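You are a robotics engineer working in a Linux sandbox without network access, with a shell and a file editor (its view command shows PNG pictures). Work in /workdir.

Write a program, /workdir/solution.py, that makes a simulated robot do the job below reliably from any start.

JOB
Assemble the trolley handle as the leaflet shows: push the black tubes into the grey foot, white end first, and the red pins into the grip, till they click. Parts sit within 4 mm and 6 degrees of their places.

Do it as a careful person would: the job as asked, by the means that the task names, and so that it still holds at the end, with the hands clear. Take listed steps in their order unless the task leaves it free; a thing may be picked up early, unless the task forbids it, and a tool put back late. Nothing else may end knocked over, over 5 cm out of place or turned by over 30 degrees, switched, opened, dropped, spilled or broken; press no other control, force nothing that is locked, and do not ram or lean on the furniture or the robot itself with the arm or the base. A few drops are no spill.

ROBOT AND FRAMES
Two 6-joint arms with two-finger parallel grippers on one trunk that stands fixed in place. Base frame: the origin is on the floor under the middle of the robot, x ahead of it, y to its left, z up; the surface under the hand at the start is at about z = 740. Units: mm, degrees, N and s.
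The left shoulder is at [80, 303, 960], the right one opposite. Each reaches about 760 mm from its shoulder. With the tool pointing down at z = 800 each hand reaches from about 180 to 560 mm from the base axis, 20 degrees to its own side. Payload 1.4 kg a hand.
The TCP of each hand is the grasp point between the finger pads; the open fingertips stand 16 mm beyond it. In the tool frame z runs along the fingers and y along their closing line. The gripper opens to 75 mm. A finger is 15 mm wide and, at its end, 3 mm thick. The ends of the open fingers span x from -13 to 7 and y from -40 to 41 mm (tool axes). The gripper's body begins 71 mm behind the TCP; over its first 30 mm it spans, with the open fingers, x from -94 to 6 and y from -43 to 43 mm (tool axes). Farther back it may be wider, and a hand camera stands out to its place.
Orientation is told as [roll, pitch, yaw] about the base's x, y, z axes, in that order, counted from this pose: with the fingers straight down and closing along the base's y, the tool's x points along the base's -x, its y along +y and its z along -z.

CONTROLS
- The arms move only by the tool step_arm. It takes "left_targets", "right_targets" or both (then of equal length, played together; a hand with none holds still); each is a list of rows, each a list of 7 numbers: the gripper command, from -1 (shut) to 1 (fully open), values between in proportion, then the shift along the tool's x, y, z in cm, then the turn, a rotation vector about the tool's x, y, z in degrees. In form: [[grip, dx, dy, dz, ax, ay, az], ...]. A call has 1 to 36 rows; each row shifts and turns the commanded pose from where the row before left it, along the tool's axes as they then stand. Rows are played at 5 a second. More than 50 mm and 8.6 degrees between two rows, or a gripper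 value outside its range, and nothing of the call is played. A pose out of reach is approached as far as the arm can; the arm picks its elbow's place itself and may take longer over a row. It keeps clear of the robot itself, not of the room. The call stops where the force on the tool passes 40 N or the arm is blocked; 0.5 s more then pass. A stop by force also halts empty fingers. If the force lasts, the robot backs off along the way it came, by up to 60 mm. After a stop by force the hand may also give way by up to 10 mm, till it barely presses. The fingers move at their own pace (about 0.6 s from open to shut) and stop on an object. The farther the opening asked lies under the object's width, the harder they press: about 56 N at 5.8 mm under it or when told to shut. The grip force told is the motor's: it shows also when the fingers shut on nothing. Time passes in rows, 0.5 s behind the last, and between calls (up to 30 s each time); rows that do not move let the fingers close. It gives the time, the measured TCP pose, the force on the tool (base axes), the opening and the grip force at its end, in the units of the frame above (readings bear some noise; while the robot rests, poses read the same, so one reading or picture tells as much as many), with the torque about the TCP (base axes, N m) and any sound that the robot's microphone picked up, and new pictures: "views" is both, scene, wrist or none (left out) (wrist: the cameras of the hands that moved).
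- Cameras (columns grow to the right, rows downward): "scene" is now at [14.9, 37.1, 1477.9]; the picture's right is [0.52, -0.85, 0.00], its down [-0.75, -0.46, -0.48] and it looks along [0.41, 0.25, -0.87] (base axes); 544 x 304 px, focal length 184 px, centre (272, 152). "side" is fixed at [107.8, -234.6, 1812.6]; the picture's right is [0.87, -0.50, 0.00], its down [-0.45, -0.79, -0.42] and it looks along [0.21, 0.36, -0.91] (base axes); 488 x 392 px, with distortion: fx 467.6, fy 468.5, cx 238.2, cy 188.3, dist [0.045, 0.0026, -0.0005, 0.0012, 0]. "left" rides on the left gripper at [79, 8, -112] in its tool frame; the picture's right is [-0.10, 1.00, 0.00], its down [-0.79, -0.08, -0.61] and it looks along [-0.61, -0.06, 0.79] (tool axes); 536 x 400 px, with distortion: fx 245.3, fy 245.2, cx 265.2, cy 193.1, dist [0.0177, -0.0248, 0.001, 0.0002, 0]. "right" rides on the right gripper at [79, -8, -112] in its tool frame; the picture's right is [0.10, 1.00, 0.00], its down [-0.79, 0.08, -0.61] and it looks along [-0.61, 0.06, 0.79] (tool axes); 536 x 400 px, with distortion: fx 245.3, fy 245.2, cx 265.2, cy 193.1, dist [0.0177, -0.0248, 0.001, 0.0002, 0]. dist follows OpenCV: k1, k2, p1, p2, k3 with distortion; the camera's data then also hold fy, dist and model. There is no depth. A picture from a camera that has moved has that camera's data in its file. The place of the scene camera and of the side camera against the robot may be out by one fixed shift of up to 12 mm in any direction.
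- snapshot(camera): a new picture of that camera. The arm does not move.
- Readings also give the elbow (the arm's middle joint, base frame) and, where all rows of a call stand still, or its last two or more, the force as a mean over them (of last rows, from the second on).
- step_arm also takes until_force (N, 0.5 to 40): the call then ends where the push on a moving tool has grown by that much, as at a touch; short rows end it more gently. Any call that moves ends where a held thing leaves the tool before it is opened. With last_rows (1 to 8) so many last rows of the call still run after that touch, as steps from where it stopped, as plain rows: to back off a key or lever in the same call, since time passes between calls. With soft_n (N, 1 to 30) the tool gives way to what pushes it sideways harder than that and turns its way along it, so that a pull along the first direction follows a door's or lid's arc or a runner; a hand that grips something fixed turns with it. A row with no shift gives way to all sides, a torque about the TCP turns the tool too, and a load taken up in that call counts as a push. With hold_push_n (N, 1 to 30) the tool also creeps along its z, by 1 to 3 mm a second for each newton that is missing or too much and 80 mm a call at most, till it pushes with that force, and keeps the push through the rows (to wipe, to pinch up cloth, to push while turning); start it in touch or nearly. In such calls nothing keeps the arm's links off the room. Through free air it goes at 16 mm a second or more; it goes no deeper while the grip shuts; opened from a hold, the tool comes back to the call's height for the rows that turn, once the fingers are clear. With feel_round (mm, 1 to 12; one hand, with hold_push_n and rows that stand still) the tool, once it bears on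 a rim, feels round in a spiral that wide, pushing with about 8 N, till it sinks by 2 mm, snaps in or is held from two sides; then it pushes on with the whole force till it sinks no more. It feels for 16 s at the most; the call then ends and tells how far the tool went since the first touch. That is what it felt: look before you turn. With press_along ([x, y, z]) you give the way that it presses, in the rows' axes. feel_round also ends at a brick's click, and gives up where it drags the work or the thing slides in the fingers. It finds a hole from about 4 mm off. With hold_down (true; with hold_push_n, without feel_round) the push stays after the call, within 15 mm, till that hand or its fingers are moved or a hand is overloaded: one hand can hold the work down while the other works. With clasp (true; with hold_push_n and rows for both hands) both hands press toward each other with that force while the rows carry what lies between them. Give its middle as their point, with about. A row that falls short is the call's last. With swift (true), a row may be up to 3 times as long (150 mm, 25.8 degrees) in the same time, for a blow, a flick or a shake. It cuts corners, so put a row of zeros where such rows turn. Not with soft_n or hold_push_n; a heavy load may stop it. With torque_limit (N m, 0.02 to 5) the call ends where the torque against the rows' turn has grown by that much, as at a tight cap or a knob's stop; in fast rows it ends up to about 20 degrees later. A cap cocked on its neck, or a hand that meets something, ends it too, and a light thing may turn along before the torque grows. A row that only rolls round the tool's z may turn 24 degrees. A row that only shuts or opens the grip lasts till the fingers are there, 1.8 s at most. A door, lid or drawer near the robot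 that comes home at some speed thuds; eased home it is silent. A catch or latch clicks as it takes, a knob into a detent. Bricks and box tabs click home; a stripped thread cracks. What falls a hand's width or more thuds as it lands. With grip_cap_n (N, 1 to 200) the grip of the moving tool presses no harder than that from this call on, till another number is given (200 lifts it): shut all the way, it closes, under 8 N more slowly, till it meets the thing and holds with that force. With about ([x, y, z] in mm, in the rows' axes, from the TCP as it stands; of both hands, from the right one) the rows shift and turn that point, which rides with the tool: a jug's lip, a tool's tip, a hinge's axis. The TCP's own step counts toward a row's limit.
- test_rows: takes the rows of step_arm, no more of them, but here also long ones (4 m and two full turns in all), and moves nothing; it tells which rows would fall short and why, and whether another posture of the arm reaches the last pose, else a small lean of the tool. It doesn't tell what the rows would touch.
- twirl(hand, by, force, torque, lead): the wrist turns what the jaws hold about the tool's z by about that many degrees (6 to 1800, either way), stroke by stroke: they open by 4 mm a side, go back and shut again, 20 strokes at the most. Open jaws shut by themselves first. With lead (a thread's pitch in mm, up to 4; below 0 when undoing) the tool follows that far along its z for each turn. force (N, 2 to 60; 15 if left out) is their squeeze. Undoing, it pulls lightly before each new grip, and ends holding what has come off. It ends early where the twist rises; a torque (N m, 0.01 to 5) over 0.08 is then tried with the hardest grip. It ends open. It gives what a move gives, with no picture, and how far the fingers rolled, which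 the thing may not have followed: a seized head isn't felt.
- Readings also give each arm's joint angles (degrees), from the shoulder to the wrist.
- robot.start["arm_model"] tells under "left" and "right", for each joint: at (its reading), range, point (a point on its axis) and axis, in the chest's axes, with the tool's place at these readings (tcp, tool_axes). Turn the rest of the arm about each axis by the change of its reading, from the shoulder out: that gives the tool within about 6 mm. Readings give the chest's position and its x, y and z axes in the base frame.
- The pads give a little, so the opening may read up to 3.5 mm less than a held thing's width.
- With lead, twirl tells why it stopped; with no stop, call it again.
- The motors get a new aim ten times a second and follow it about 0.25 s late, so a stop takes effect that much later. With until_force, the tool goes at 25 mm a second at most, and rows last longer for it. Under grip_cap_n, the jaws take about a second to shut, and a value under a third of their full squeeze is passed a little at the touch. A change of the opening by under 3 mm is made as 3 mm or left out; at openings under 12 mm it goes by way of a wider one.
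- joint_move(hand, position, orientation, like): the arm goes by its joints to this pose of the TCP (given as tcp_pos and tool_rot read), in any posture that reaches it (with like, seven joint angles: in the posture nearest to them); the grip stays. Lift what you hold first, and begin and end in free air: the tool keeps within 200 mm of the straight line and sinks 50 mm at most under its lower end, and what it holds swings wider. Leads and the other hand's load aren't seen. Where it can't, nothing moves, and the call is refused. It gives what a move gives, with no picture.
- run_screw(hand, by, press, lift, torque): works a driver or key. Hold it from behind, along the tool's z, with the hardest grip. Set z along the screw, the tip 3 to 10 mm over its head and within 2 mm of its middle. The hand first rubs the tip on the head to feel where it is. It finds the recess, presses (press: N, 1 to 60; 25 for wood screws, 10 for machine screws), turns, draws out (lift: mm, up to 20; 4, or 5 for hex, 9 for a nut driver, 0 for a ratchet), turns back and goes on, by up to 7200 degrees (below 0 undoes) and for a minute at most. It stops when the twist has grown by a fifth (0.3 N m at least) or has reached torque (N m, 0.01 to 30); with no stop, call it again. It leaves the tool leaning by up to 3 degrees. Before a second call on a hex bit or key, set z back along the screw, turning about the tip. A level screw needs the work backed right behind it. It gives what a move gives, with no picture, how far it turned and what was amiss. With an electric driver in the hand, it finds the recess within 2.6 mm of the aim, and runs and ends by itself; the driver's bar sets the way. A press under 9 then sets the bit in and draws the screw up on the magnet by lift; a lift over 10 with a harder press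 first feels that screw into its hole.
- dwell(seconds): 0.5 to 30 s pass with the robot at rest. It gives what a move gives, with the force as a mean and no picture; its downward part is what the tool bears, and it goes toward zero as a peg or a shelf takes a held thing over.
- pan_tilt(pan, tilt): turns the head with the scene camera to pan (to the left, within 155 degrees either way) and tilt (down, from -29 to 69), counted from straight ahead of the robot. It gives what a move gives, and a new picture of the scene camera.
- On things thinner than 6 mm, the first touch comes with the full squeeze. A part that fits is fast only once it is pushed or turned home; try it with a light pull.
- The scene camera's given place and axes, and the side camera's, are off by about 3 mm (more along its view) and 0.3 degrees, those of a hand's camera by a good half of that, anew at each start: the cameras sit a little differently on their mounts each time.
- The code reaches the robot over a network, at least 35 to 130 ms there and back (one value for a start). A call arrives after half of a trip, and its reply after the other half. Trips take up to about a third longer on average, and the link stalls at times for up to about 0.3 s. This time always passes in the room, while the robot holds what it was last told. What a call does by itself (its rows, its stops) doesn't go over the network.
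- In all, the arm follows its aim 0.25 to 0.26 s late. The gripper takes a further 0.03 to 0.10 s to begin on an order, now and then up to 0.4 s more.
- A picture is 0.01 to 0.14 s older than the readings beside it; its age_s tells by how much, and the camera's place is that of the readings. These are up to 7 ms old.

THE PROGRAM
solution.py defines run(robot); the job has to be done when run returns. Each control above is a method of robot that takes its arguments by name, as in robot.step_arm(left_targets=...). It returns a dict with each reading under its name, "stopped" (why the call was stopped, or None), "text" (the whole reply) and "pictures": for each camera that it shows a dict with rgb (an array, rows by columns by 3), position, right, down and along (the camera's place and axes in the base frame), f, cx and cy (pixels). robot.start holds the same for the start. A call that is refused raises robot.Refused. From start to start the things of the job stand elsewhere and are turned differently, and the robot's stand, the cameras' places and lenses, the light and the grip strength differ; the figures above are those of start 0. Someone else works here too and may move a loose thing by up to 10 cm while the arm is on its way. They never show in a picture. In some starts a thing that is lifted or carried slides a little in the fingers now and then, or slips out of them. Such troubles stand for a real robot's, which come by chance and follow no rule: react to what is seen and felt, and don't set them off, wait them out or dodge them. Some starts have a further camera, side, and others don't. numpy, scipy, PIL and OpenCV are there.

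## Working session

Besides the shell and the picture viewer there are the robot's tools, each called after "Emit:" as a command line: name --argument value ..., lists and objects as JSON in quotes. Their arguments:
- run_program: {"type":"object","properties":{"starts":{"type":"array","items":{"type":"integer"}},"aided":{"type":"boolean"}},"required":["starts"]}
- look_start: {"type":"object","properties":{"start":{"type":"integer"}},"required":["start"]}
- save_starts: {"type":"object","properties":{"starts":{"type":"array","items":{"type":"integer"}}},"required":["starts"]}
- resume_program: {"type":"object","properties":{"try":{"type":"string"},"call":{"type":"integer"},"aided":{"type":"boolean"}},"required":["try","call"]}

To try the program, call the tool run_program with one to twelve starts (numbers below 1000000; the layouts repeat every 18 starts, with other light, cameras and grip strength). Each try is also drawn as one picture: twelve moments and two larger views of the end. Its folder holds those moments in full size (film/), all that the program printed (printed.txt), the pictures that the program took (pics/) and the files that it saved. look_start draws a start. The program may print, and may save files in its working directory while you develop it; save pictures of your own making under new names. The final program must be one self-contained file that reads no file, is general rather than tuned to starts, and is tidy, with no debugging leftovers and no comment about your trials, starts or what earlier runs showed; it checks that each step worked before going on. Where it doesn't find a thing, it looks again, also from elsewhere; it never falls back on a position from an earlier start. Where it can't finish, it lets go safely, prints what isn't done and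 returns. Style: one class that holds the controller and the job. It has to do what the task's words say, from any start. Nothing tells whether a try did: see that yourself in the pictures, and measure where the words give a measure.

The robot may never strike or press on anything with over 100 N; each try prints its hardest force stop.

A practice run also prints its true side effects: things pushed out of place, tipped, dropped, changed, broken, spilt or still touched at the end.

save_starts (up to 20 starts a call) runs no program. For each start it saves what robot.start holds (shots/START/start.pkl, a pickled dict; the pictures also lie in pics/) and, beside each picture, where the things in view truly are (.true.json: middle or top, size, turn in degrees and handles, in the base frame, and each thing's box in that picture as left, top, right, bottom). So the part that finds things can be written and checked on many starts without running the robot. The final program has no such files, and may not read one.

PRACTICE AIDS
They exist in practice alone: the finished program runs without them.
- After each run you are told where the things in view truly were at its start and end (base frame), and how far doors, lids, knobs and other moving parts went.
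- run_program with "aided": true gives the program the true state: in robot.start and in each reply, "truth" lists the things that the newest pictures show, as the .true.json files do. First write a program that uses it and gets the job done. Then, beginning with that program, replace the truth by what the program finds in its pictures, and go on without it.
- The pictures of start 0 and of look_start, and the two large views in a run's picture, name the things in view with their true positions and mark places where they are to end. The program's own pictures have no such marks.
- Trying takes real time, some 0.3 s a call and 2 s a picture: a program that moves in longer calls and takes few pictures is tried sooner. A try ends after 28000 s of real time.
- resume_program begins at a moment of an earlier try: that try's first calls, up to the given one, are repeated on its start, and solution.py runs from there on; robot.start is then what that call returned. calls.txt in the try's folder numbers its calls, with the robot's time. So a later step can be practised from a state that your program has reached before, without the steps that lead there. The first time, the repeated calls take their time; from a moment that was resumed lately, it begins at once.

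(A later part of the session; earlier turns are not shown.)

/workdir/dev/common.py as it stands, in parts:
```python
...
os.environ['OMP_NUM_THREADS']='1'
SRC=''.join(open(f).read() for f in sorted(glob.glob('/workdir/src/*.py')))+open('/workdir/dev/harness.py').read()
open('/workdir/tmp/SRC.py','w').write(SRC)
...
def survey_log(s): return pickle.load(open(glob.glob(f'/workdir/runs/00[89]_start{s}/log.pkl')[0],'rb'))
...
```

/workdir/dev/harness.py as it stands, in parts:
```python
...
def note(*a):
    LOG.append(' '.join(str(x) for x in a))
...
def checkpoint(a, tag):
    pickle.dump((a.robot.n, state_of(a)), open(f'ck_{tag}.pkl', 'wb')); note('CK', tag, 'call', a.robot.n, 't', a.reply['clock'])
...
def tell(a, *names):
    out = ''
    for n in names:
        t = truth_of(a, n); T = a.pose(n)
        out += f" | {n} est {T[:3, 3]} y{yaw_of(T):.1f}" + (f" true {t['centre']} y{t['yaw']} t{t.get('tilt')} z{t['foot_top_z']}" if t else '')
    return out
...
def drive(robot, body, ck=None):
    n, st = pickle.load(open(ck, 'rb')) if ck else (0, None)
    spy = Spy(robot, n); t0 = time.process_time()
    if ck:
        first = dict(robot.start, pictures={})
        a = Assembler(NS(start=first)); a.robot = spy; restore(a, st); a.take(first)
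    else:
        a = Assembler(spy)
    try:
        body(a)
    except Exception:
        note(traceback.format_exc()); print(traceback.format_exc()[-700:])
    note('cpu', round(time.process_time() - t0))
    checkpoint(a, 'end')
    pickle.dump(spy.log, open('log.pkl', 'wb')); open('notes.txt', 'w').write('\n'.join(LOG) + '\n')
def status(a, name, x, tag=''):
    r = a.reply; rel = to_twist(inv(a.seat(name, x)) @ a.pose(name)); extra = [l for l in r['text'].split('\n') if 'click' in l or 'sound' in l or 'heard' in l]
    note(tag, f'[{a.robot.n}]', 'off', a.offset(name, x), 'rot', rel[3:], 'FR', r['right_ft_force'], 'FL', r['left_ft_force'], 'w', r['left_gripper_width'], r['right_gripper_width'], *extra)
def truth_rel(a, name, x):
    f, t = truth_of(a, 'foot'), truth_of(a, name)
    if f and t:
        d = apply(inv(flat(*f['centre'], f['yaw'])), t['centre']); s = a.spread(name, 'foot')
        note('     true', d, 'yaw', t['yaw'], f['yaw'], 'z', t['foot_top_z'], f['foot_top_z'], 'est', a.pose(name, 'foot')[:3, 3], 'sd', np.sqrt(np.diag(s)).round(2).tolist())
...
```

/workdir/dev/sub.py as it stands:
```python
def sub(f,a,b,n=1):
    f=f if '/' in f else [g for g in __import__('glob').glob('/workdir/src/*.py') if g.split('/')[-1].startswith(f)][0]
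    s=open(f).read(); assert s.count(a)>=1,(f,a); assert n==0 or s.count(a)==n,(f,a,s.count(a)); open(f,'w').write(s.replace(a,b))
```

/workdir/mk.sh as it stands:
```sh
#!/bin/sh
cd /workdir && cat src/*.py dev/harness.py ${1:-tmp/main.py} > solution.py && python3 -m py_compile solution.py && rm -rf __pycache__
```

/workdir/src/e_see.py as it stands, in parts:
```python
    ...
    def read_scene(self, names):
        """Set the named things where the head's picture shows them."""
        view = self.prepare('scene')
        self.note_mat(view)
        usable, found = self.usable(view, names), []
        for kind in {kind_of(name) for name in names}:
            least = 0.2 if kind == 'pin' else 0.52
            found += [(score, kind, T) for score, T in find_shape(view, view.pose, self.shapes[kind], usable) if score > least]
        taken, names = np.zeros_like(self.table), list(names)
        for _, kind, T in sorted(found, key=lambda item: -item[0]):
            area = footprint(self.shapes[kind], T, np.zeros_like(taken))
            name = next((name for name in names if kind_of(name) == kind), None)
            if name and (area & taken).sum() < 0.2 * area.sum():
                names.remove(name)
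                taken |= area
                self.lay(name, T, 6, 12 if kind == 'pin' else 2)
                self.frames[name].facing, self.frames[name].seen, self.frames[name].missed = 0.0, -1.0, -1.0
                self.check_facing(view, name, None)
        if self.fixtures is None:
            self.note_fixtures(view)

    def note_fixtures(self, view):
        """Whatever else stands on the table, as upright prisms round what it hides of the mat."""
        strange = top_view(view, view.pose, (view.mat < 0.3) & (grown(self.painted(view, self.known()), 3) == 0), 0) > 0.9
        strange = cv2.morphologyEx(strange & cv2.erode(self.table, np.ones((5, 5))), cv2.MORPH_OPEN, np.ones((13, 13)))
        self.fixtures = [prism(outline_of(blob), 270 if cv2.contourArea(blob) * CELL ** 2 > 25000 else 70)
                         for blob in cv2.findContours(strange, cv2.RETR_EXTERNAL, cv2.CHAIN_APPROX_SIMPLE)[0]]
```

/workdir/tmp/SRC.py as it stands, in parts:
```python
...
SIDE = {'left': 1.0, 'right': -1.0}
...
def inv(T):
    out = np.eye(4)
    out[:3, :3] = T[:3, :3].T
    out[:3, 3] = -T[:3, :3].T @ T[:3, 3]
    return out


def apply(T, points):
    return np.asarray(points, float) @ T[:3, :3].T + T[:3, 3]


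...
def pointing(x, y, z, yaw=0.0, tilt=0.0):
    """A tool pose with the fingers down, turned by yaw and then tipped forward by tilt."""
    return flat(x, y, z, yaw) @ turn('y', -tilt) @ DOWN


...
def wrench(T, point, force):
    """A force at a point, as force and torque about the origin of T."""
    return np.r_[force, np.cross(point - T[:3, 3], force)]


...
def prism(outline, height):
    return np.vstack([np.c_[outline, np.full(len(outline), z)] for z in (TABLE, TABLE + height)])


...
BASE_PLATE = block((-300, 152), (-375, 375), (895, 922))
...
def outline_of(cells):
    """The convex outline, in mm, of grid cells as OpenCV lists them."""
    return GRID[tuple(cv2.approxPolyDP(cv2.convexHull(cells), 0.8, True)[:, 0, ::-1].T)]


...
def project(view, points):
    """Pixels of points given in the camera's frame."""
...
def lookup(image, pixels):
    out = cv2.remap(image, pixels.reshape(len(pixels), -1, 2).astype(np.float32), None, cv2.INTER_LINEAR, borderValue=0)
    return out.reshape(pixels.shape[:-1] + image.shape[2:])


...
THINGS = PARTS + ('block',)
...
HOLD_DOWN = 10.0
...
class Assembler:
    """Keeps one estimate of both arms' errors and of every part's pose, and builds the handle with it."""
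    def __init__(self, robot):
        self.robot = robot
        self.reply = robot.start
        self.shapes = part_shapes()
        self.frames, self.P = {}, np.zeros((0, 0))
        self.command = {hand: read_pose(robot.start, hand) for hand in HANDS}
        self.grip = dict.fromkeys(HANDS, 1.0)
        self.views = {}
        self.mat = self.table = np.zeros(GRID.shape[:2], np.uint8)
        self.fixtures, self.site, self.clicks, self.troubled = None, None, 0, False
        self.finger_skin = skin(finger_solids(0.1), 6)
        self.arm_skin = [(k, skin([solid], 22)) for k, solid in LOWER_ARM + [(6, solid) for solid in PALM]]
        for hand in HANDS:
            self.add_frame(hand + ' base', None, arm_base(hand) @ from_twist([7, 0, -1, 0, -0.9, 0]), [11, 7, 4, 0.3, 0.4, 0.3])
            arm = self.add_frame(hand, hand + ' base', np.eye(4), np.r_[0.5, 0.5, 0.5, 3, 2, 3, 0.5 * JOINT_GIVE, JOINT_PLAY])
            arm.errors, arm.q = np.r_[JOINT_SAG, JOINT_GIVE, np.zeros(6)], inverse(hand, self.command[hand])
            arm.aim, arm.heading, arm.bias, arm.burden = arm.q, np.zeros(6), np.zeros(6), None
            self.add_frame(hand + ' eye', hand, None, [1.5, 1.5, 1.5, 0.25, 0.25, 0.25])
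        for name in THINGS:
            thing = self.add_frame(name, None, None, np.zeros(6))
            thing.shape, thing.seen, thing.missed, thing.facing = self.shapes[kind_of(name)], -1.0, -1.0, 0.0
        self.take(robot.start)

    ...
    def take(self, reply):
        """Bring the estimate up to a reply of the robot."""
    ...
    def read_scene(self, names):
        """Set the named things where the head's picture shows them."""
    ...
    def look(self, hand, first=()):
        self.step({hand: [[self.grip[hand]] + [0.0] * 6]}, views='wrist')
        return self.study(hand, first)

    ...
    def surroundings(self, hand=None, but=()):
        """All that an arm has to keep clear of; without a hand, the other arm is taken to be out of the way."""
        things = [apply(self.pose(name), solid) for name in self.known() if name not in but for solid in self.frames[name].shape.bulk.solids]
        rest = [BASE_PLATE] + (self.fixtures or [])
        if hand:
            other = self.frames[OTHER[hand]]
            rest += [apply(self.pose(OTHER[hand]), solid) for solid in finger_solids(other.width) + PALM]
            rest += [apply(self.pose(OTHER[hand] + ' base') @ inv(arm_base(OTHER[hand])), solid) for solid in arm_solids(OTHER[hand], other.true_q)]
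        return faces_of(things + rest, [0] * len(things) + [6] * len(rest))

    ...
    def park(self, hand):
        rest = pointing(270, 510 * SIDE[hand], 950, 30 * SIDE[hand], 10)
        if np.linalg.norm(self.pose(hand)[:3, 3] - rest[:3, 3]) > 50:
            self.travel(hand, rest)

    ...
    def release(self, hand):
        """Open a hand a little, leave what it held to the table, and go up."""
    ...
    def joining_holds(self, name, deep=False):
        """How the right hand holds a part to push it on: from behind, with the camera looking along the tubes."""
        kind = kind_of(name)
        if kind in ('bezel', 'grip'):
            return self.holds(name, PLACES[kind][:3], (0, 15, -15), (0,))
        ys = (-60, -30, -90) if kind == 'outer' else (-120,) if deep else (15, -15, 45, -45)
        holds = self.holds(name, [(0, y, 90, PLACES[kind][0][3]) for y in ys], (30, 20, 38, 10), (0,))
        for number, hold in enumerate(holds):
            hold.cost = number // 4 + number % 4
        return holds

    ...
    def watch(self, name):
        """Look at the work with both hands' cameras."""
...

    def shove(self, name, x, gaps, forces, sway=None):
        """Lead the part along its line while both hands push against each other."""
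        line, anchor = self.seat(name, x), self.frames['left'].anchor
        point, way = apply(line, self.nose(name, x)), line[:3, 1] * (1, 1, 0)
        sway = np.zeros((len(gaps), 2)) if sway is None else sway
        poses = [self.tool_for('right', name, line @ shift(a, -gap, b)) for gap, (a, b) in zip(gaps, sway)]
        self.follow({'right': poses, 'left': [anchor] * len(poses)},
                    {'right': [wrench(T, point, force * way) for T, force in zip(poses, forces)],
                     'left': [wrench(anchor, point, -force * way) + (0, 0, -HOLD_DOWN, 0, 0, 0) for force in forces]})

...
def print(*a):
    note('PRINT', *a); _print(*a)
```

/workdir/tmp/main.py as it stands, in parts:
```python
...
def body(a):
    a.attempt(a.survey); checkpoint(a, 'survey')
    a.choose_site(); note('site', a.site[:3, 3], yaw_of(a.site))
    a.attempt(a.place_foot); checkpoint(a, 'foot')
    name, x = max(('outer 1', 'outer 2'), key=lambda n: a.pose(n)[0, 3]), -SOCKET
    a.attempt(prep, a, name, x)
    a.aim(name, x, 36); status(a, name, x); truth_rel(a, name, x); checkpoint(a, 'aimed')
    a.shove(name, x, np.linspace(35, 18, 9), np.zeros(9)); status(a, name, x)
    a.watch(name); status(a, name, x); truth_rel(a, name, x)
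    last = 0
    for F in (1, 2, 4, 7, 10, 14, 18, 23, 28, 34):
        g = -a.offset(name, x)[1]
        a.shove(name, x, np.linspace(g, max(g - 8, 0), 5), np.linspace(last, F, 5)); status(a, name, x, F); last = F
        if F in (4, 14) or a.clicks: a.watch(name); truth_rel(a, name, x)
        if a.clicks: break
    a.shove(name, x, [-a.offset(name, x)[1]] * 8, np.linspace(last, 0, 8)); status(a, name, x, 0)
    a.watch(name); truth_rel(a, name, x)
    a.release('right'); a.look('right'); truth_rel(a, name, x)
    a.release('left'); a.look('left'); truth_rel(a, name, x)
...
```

View /workdir/tmp/a.png

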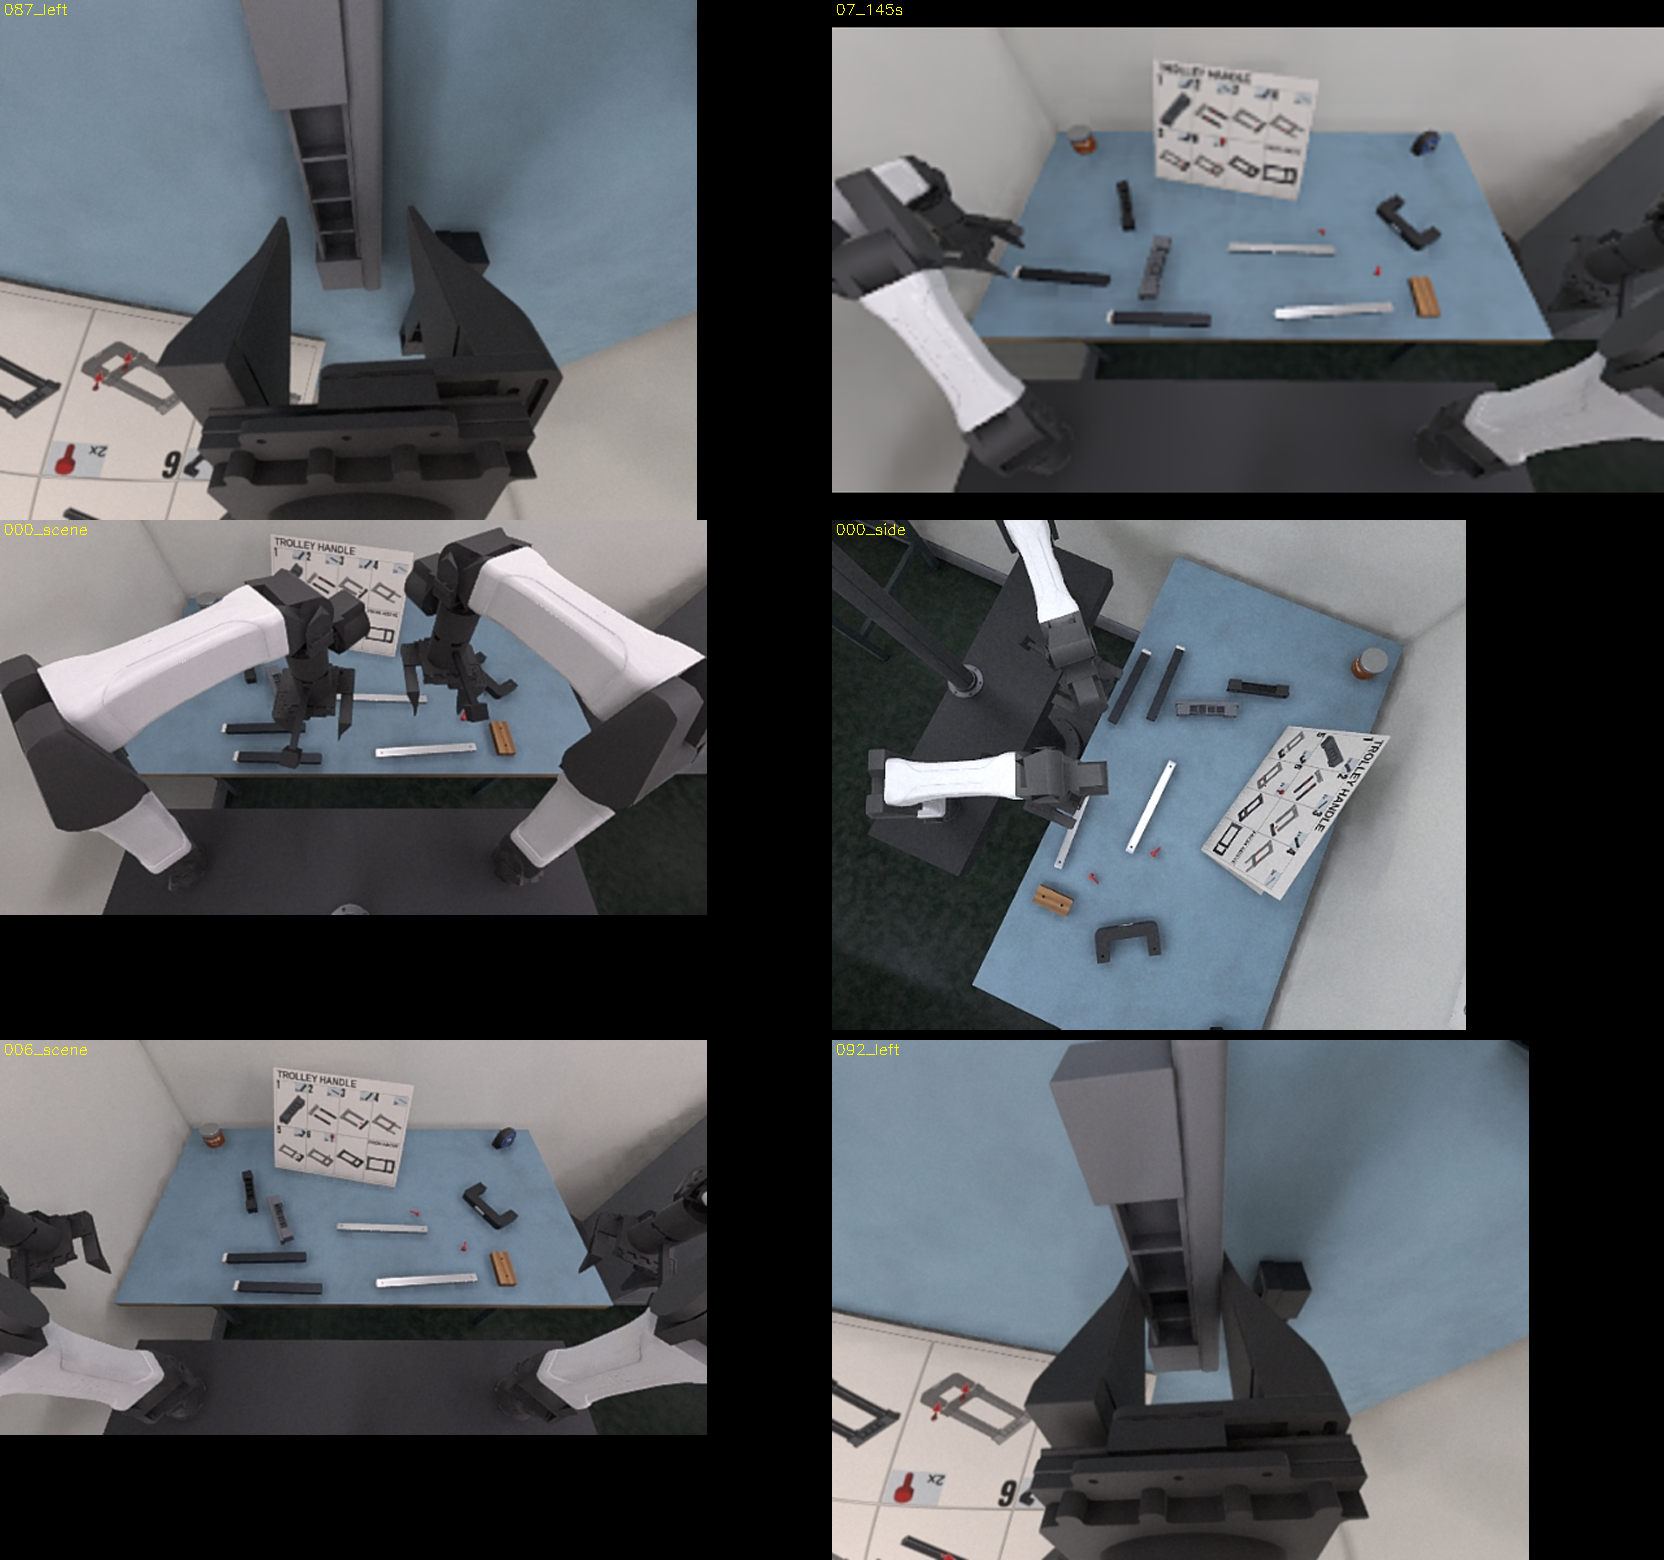

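```bash
cd /workdir && cat tmp/maps.py | head -30; cat > tmp/t3.py <<'EOF'
exec(open('dev/common.py').read())
ims=[]
for s in range(18):
    L=survey_log(s)
    r=[l for l in L if 'scene' in l['pictures']][1]
    a=Assembler(NS(start=L[0])); a.take(r); a.read_scene(THINGS)
    o=outline_of(cv2.findNonZero(a.table)); rect=cv2.minAreaRect(o.astype(np.float32))
    print(s,cv2.boxPoints(rect).round(0).tolist(),np.round(rect[1]))
    ims.append(r['pictures']['scene']['rgb'][...,::-1])
cv2.imwrite('tmp/a.png',np.vstack([np.hstack([cv2.resize(i,(544,304)) for i in ims[k:k+3]]) for k in range(0,18,3)]))
EOF
python3 tmp/t3.py
```

```text
exec(open('/workdir/dev/common.py').read())
ims=[]
for s in range(18):
    L=survey_log(s); tr=all_truth(L)
    l=[l for l in L if l['tag']=='scene'][0]
    v=make_view(l['pictures']['scene'])
    im=np.dstack([top_view(v,v.pose,v.rgb[...,k],0) for k in (2,1,0)])
    im=(255*(im/255)**0.7).astype(np.uint8).copy()
    for k,T in tr:
        m=footprint(part_shapes.__dict__.setdefault('c',None) or (part_shapes.__dict__.__setitem__('c',part_shapes()) or part_shapes.c)[k] if False else SH[k],T,np.zeros(im.shape[:2],np.uint8)) if 'SH' in globals() else None
        if m is None:
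            SH=part_shapes(); m=footprint(SH[k],T,np.zeros(im.shape[:2],np.uint8))
        im[m>0]=dict(foot=(0,200,0),bezel=(0,220,220),grip=(200,0,200),outer=(0,0,0),inner=(255,255,255),pin=(0,0,255),block=(0,120,255))[k]
    for hy in (300,-300):
        c=cell_of([60,hy]); 
        for r in (510,597): cv2.circle(im,(int(c[1]),int(c[0])),int(r/CELL),(0,255,255),1)
    for x in range(100,900,100): im[cell_of([x,0])[0],::4]=(255,0,0)
    for y in range(-700,800,100): im[::4,cell_of([100,y])[1]]=(255,0,0)
    im=np.ascontiguousarray(im[::-1,::-1]); cv2.putText(im,str(s),(5,25),0,0.9,(0,255,255),2)
    ims.append(im)
cv2.imwrite('/workdir/tmp/a.png',np.vstack([np.hstack(ims[i:i+3]) for i in (0,3,6)]))
cv2.imwrite('/workdir/tmp/b.png',np.vstack([np.hstack(ims[i:i+3]) for i in (9,12,15)]))
0 [[200.0, 720.0], [200.0, -568.0], [865.0, -568.0], [865.0, 720.0]] [ 665. 1288.]
1 [[238.0, 752.0], [238.0, -530.0], [898.0, -530.0], [898.0, 752.0]] [ 660. 1282.]
2 [[290.0, 622.0], [290.0, -672.0], [898.0, -672.0], [898.0, 622.0]] [ 608. 1295.]
3 [[242.0, 658.0], [242.0, -622.0], [898.0, -622.0], [898.0, 658.0]] [ 655. 1280.]
4 [[295.0, 718.0], [295.0, -578.0], [898.0, -578.0], [898.0, 718.0]] [ 602. 1295.]
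5 [[202.0, 752.0], [202.0, -530.0], [875.0, -530.0], [875.0, 752.0]] [ 672. 1282.]
6 [[285.0, 602.0], [285.0, -680.0], [897.0, -680.0], [897.0, 602.0]] [ 612. 1282.]
7 [[198.0, 745.0], [198.0, -532.0], [815.0, -532.0], [815.0, 745.0]] [ 617. 1277.]
8 [[235.0, 660.0], [235.0, -620.0], [897.0, -620.0], [897.0, 660.0]] [ 662. 1280.]
9 [[290.0, 707.0], [290.0, -572.0], [897.0, -572.0], [897.0, 707.0]] [ 607. 1280.]
10 [[200.0, -518.0], [822.0, -518.0], [822.0, 758.0], [200.0, 758.0]] [1275.  622.]
11 [[235.0, 662.0], [235.0, -622.0], [898.0, -622.0], [898.0, 662.0]] [ 662. 1285.]
12 [[242.0, 705.0], [242.0, -580.0], [898.0, -580.0], [898.0, 705.0]] [ 655. 1285.]
13 [[240.0, -525.0], [898.0, -525.0], [898.0, 758.0], [240.0, 758.0]] [1282.  658.]
14 [[238.0, 758.0], [238.0, -522.0], [898.0, -522.0], [898.0, 758.0]] [ 660. 1280.]
15 [[204.0, 756.0], [208.0, -525.0], [892.0, -523.0], [889.0, 758.0]] [ 684. 1282.]
16 [[242.0, 618.0], [242.0, -672.0], [898.0, -672.0], [898.0, 618.0]] [ 655. 1290.]
17 [[-77.0, -350.0], [405.0, -827.0], [1253.0, 31.0], [771.0, 508.0]] [1206.  678.]
```

View /workdir/tmp/a.png

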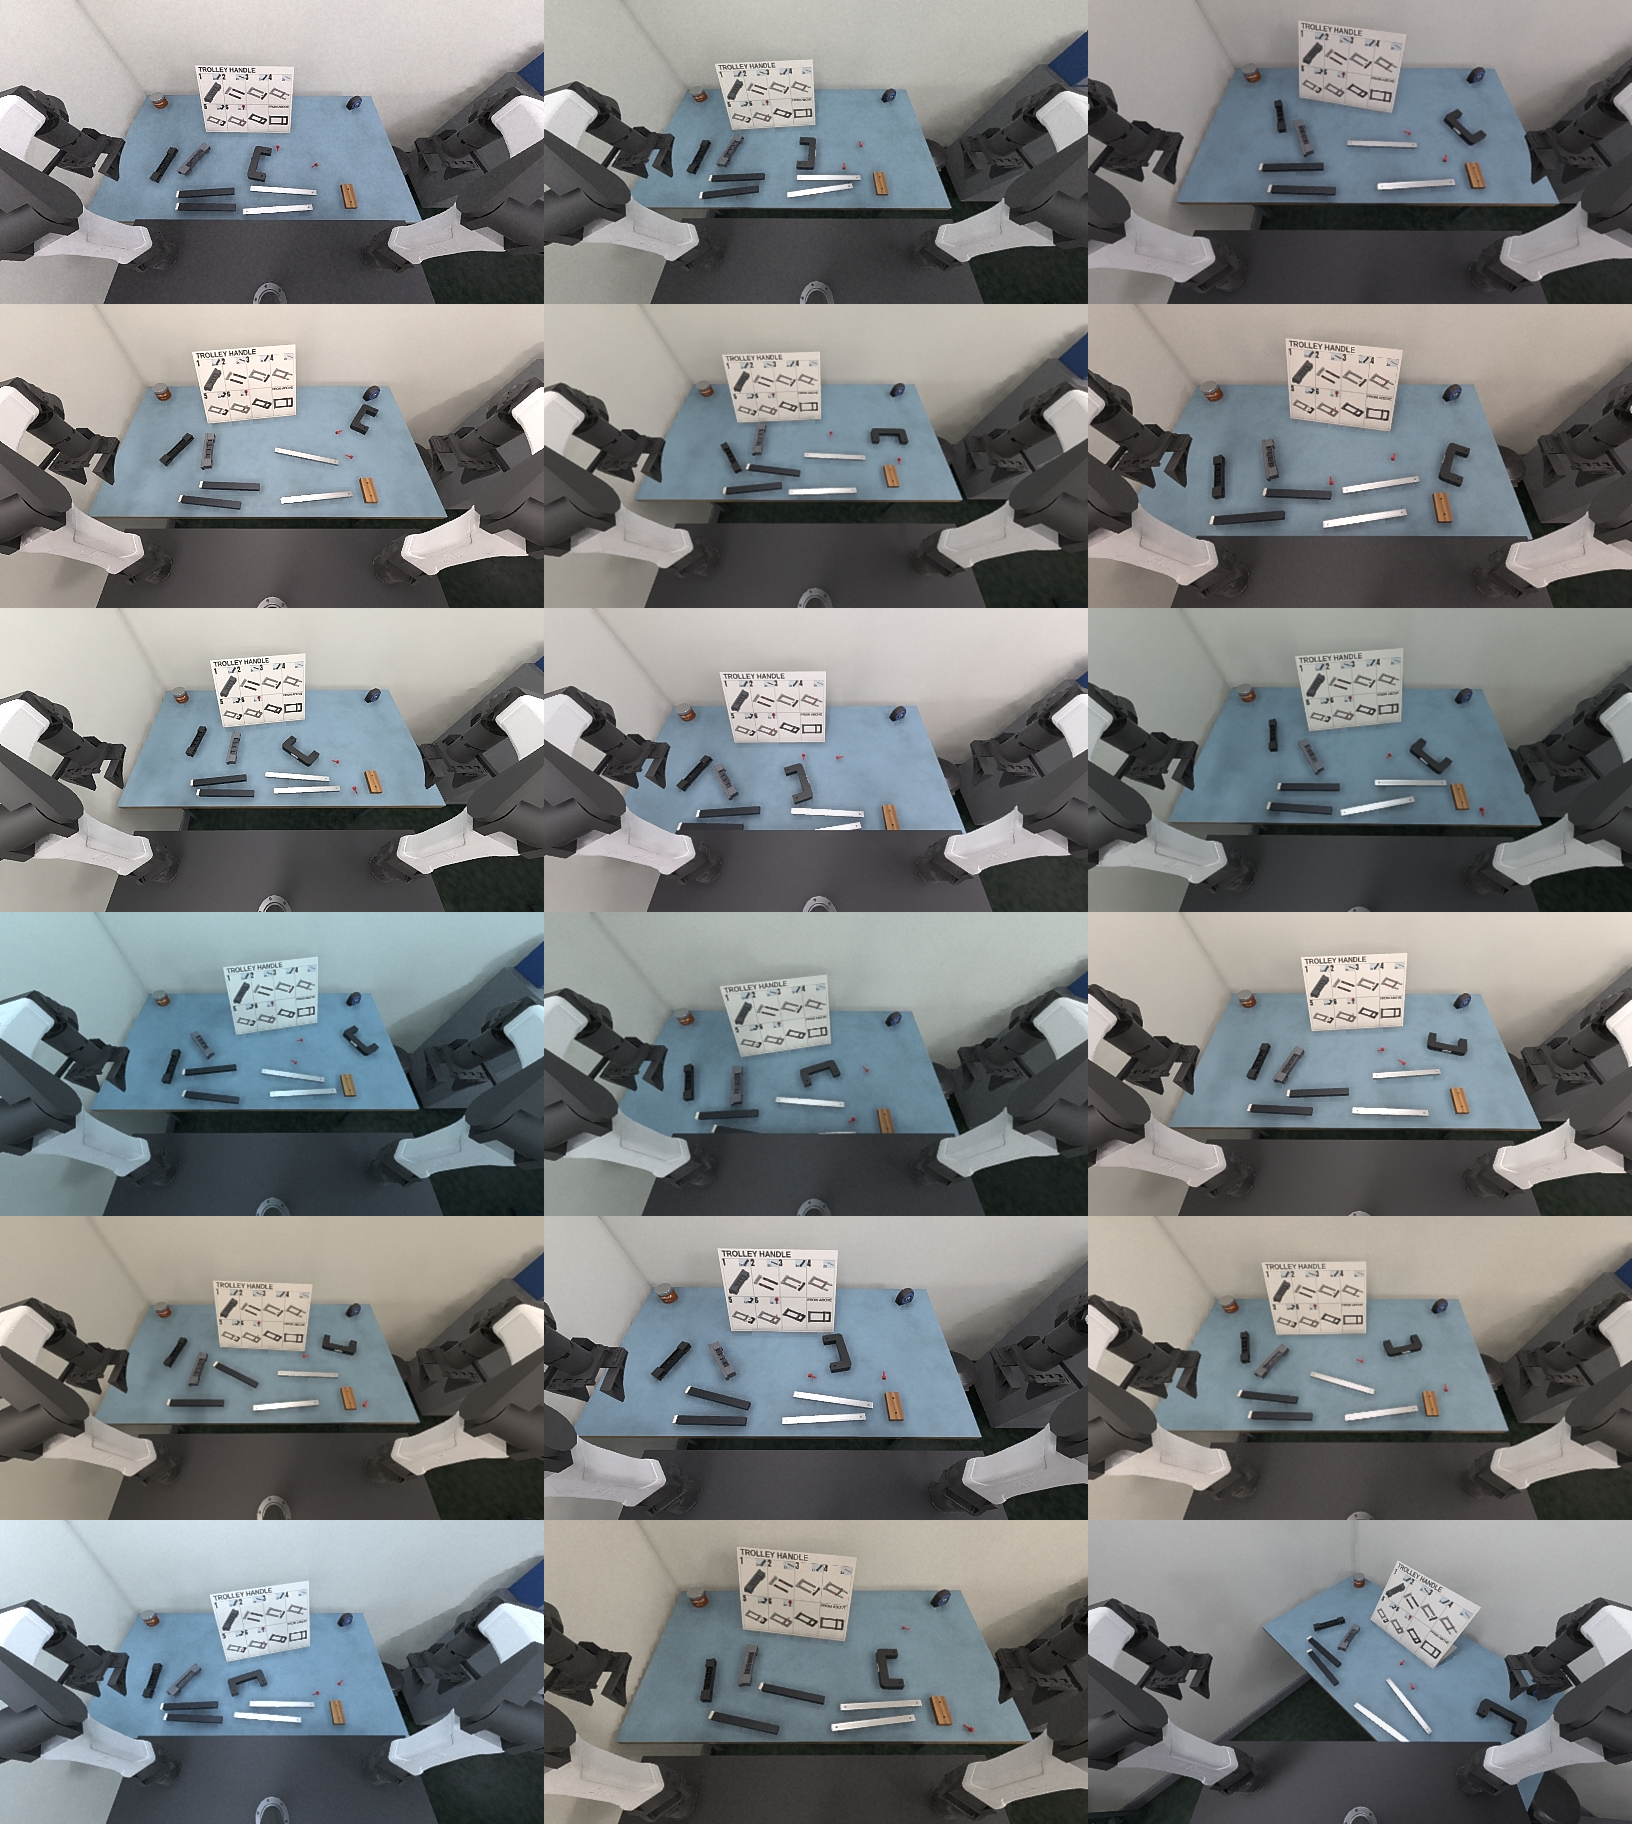

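```bash
cd /workdir && cat > tmp/ed.py <<'EOF'
exec(open('dev/sub.py').read())
sub('e_','''            self.note_fixtures(view)
''','''            self.note_fixtures(view)
            self.note_walls(view)
''')
s=open('src/e_see.py').read()
s+='''
    def note_walls(self, view):
        """A wall rises behind each edge of the table beyond which the picture is bright."""
        corners = cv2.boxPoints(cv2.minAreaRect(outline_of(cv2.findNonZero(self.table)).astype(np.float32)))
        for a, b in zip(corners, np.roll(corners, 1, 0)):
            out = (a + b) / 2 - corners.mean(0)
            out *= 50 / np.linalg.norm(out)
            strip = project(view, apply(inv(view.pose), prism(np.linspace(a, b, 40) + out, 0)))
            if np.mean(lookup(view.shades[..., 0], strip) > 0.9 * np.median(view.shades[view.mat > 0.8, 0])) > 0.25:
                self.walls.append(prism(np.array([2 * a - b, 2 * b - a, a + 4 * out, b + 4 * out]), 800))
'''
open('src/e_see.py','w').write(s)
sub('d_','self.fixtures, self.site,','self.walls = []\n        self.fixtures, self.site,')
sub('f_','rest = [BASE_PLATE] + (self.fixtures or [])','rest = [BASE_PLATE] + self.walls + (self.fixtures or [])')
sub('f_','pointing(270, 510 * SIDE[hand], 950, 30 * SIDE[hand], 10)','pointing(260, 470 * SIDE[hand], 950, 25 * SIDE[hand], 10)')
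sub('h_','''ys = (-60, -30, -90) if''','''ys = (-95, -70, -45) if''')
sub('h_','''(30, 20, 38, 10)''','''(38, 30, 20, 10)''')
sub('h_','''    def shove(self, name, x, gaps, forces, sway=None):''','''    def shove(self, name, x, gaps, forces, sway=None, share=1.0, down=HOLD_DOWN):''')
sub('h_','''wrench(anchor, point, -force * way) + (0, 0, -HOLD_DOWN, 0, 0, 0)''','''wrench(anchor, point, -share * force * way) + (0, 0, -down, 0, 0, 0)''')
EOF
python3 tmp/ed.py; cat >> tmp/t3.py <<'EOF'
EOF
sed -i 's/    print(s,cv2.boxPoints.*/    print(s,[w[:4,:2].mean(0).round(0).tolist() for w in a.walls])/' tmp/t3.py; python3 tmp/t3.py
python3 - <<'EOF'
s=open('/workdir/tmp/main.py').read()
i=s.index("    last = 0")
s=s[:i]+'''    a.shove(name, x, np.linspace(17, 0, 9), np.linspace(0, 2, 9)); status(a, name, x)
    for d in (14, 18, 22, 25): a.shove(name, x, [1.5] * 3, [2] * 3, down=d)
    status(a, name, x)
    a.watch(name); truth_rel(a, name, x); checkpoint(a, 'in')
    last = 2
    for F in np.arange(3.5, 33, 1.5):
        a.shove(name, x, [1.5] * 3, np.linspace(last, F, 4)[1:], share=0.5, down=25); status(a, name, x, F); last = F
        if F in (14, 20, 26) or a.clicks: a.watch(name); truth_rel(a, name, x); note(tell(a, 'foot'))
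        if a.clicks: break
    a.shove(name, x, [0] * 12, np.linspace(last, 0, 12), share=0.5, down=25); status(a, name, x, 0)
    a.watch(name); truth_rel(a, name, x)
    a.release('right'); a.look('right'); truth_rel(a, name, x)
    a.release('left'); a.look('left'); truth_rel(a, name, x)
def run(robot): drive(robot, body)
'''
open('/workdir/tmp/main.py','w').write(s)
s=open('/workdir/dev/harness.py').read()
s=s.replace("note(traceback.format_exc()); print(traceback.format_exc()[-700:])","tb = traceback.extract_tb(sys.exc_info()[2]); print('EXC', repr(sys.exc_info()[1]), ' > '.join(f'{f.name}:{f.lineno}' for f in tb if f.name != 'g'))")
open('/workdir/dev/harness.py','w').write(s)
EOF
./mk.sh
```

```text
0 [[532.0, 820.0], [100.0, 76.0], [532.0, -668.0], [965.0, 76.0]]
1 [[568.0, 852.0], [568.0, -630.0], [998.0, 111.0]]
2 [[594.0, 722.0], [594.0, -772.0], [998.0, -25.0]]
3 [[570.0, 758.0], [570.0, -722.0], [998.0, 18.0]]
4 [[596.0, 818.0], [596.0, -678.0], [998.0, 70.0]]
5 [[539.0, 852.0], [102.0, 111.0], [539.0, -630.0], [975.0, 111.0]]
6 [[591.0, 702.0], [591.0, -780.0], [997.0, -39.0]]
7 [[506.0, 845.0], [98.0, 106.0], [506.0, -632.0], [915.0, 106.0]]
8 [[566.0, 760.0], [566.0, -720.0], [997.0, 20.0]]
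9 [[594.0, 807.0], [594.0, -672.0], [997.0, 67.0]]
10 [[100.0, 120.0], [511.0, -618.0], [922.0, 120.0], [511.0, 858.0]]
11 [[566.0, 762.0], [566.0, -722.0], [998.0, 20.0]]
12 [[570.0, 805.0], [570.0, -680.0], [998.0, 62.0]]
13 [[569.0, -625.0], [998.0, 116.0], [569.0, 858.0]]
14 [[568.0, 858.0], [568.0, -622.0], [998.0, 118.0]]
15 [[546.0, 857.0], [106.0, 115.0], [550.0, -624.0], [990.0, 118.0]]
16 [[570.0, 718.0], [570.0, -772.0], [998.0, -28.0]]
17 [[94.0, -659.0], [900.0, -468.0], [1082.0, 341.0]]
```

Emit:
run_program --starts '[0,2,3,5]' --aided true

```text
start 0: the program ran to its end; ended at 235 s after 147 calls; force stops 0; side effects: th foot is still touched; th outer1 is still touched; picture: runs/021_start0/film.png
truly, at the start (base frame, mm): handle foot middle [447.0, 342.0, 753.0], turned -30.0 degrees; guide bezel middle [420.0, 470.0, 753.0], turned -15.0 degrees; inner tube middle [224.0, -28.0, 747.0], turned 4.0 degrees; inner tube middle [300.0, -51.0, 747.0], turned -4.0 degrees; hand grip middle [427.0, 50.0, 753.0], turned 79.0 degrees; outer tube middle [232.0, 252.0, 749.0], turned -1.0 degrees; outer tube middle [289.0, 264.0, 749.0], turned 4.0 degrees; lock pin middle [417.0, -194.0, 748.0], turned -60.0 degrees; lock pin middle [506.0, -32.0, 748.0], turned -4.0 degrees; pin block middle [278.0, -315.0, 750.0], turned -90.0 degrees
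truly, at the end (base frame, mm): handle foot middle [419.0, 207.0, 754.0], turned 3.0 degrees; guide bezel middle [420.0, 470.0, 753.0], turned -15.0 degrees; inner tube middle [224.0, -28.0, 747.0], turned 4.0 degrees; inner tube middle [300.0, -51.0, 747.0], turned -4.0 degrees; hand grip middle [440.0, -403.0, 753.0], turned -85.0 degrees; outer tube middle [232.0, 252.0, 749.0], turned -1.0 degrees; outer tube middle [360.0, 97.0, 754.0], turned 3.0 degrees; lock pin middle [417.0, -194.0, 748.0], turned -60.0 degrees; lock pin middle [506.0, -32.0, 748.0], turned -4.0 degrees; leaflet middle [702.0, 114.0, 873.0], turned -91.0 degrees; pin block middle [278.0, -315.0, 750.0], turned -90.0 degrees
EXC Trouble('stopped in row 3 (right hand): the arm was blocked; the commanded pose is now the measured one') drive:1603 > body:1643 > shove:1524 > follow:1049 > send:1022 > step:1035

start 2: the program ran to its end; ended at 232 s after 145 calls; force stops 0; side effects: th foot is still touched; th outer1 is still touched; picture: runs/021_start2/film.png
truly, at the start (base frame, mm): handle foot middle [543.0, 220.0, 753.0], turned 22.0 degrees; guide bezel middle [651.0, 332.0, 753.0], turned 16.0 degrees; inner tube middle [343.0, -202.0, 747.0], turned 4.0 degrees; inner tube middle [511.0, -90.0, 747.0], turned -2.0 degrees; hand grip middle [594.0, -425.0, 753.0], turned 122.0 degrees; outer tube middle [320.0, 194.0, 749.0], turned -2.0 degrees; outer tube middle [409.0, 244.0, 749.0], turned 2.0 degrees; lock pin middle [571.0, -194.0, 748.0], turned -114.0 degrees; lock pin middle [452.0, -325.0, 748.0], turned 159.0 degrees; pin block middle [378.0, -415.0, 750.0], turned -90.0 degrees
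truly, at the end (base frame, mm): handle foot middle [454.0, 236.0, 754.0], turned -5.0 degrees; guide bezel middle [651.0, 332.0, 753.0], turned 16.0 degrees; inner tube middle [343.0, -202.0, 747.0], turned 4.0 degrees; inner tube middle [511.0, -90.0, 747.0], turned -2.0 degrees; hand grip middle [594.0, -425.0, 753.0], turned 122.0 degrees; outer tube middle [320.0, 194.0, 749.0], turned -2.0 degrees; outer tube middle [380.0, 133.0, 752.0], turned -5.0 degrees; lock pin middle [571.0, -194.0, 748.0], turned -114.0 degrees; lock pin middle [452.0, -325.0, 748.0], turned 159.0 degrees; leaflet middle [817.0, 43.0, 873.0], turned -103.0 degrees
EXC Trouble('stopped in row 3 (right hand): the arm was blocked; the commanded pose is now the measured one') drive:1603 > body:1643 > shove:1524 > follow:1049 > send:1022 > step:1035

start 3: the program ran to its end; ended at 173 s after 110 calls; force stops 0; side effects: th foot is still touched; th outer1 is still touched; picture: runs/021_start3/film.png
truly, at the start (base frame, mm): handle foot middle [507.0, 272.0, 753.0], turned 3.0 degrees; guide bezel middle [515.0, 407.0, 753.0], turned -31.0 degrees; inner tube middle [300.0, -167.0, 747.0], turned 6.0 degrees; inner tube middle [480.0, -142.0, 747.0], turned -14.0 degrees; hand grip middle [687.0, -431.0, 753.0], turned 56.0 degrees; outer tube middle [280.0, 231.0, 749.0], turned -6.0 degrees; outer tube middle [344.0, 164.0, 749.0], turned -2.0 degrees; lock pin middle [481.0, -322.0, 748.0], turned -113.0 degrees; lock pin middle [613.0, -303.0, 748.0], turned 116.0 degrees; pin block middle [328.0, -365.0, 750.0], turned -90.0 degrees
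truly, at the end (base frame, mm): handle foot middle [489.0, 240.0, 754.0], turned -7.0 degrees; guide bezel middle [515.0, 407.0, 753.0], turned -31.0 degrees; inner tube middle [300.0, -167.0, 747.0], turned 6.0 degrees; inner tube middle [480.0, -142.0, 747.0], turned -14.0 degrees; hand grip middle [687.0, -431.0, 753.0], turned 56.0 degrees; outer tube middle [280.0, 231.0, 749.0], turned -6.0 degrees; outer tube middle [413.0, 136.0, 752.0], turned -6.0 degrees; lock pin middle [481.0, -322.0, 748.0], turned -113.0 degrees; lock pin middle [613.0, -303.0, 748.0], turned 116.0 degrees; leaflet middle [786.0, 107.0, 873.0], turned -83.0 degrees; pin block middle [328.0, -365.0, 750.0], turned -90.0 degrees
EXC Trouble('stopped in row 3 (right hand): the arm was blocked; the commanded pose is now the measured one') drive:1603 > body:1643 > shove:1524 > follow:1049 > send:1022 > step:1035

start 5: the program ran to its end; ended at 63 s after 33 calls; force stops 0; side effects: none; picture: runs/021_start5/film.png
truly, at the start (base frame, mm): handle foot middle [463.0, 338.0, 753.0], turned 18.0 degrees; guide bezel middle [390.0, 504.0, 753.0], turned 17.0 degrees; inner tube middle [242.0, -12.0, 747.0], turned 9.0 degrees; inner tube middle [359.0, -69.0, 747.0], turned 10.0 degrees; hand grip middle [443.0, -338.0, 753.0], turned 66.0 degrees; outer tube middle [242.0, 363.0, 749.0], turned 5.0 degrees; outer tube middle [324.0, 217.0, 749.0], turned -2.0 degrees; lock pin middle [476.0, -121.0, 748.0], turned 160.0 degrees; lock pin middle [377.0, 107.0, 748.0], turned -169.0 degrees; pin block middle [278.0, -265.0, 750.0], turned -90.0 degrees
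truly, at the end (base frame, mm): handle foot middle [463.0, 338.0, 753.0], turned 18.0 degrees; guide bezel middle [390.0, 504.0, 753.0], turned 17.0 degrees; inner tube middle [242.0, -12.0, 747.0], turned 9.0 degrees; inner tube middle [359.0, -69.0, 747.0], turned 10.0 degrees; hand grip middle [443.0, -338.0, 753.0], turned 66.0 degrees; outer tube middle [242.0, 363.0, 749.0], turned 5.0 degrees; outer tube middle [324.0, 217.0, 749.0], turned -2.0 degrees; lock pin middle [476.0, -121.0, 748.0], turned 160.0 degrees; lock pin middle [377.0, 107.0, 748.0], turned -169.0 degrees; pin block middle [278.0, -265.0, 750.0], turned -90.0 degrees
Trouble: cannot move the outer 2 out of the way
Trouble: cannot move the outer 2 out of the way
Trouble: cannot move the outer 2 out of the way
Trouble: cannot move the outer 2 out of the way
Trouble: cannot move the outer 2 out of the way
Trouble: cannot move the outer 2 out of the way
EXC Trouble('cannot move the outer 2 out of the way') drive:1603 > body:1631 > attempt:1534 > place_foot:1459 > make_room:1456
```

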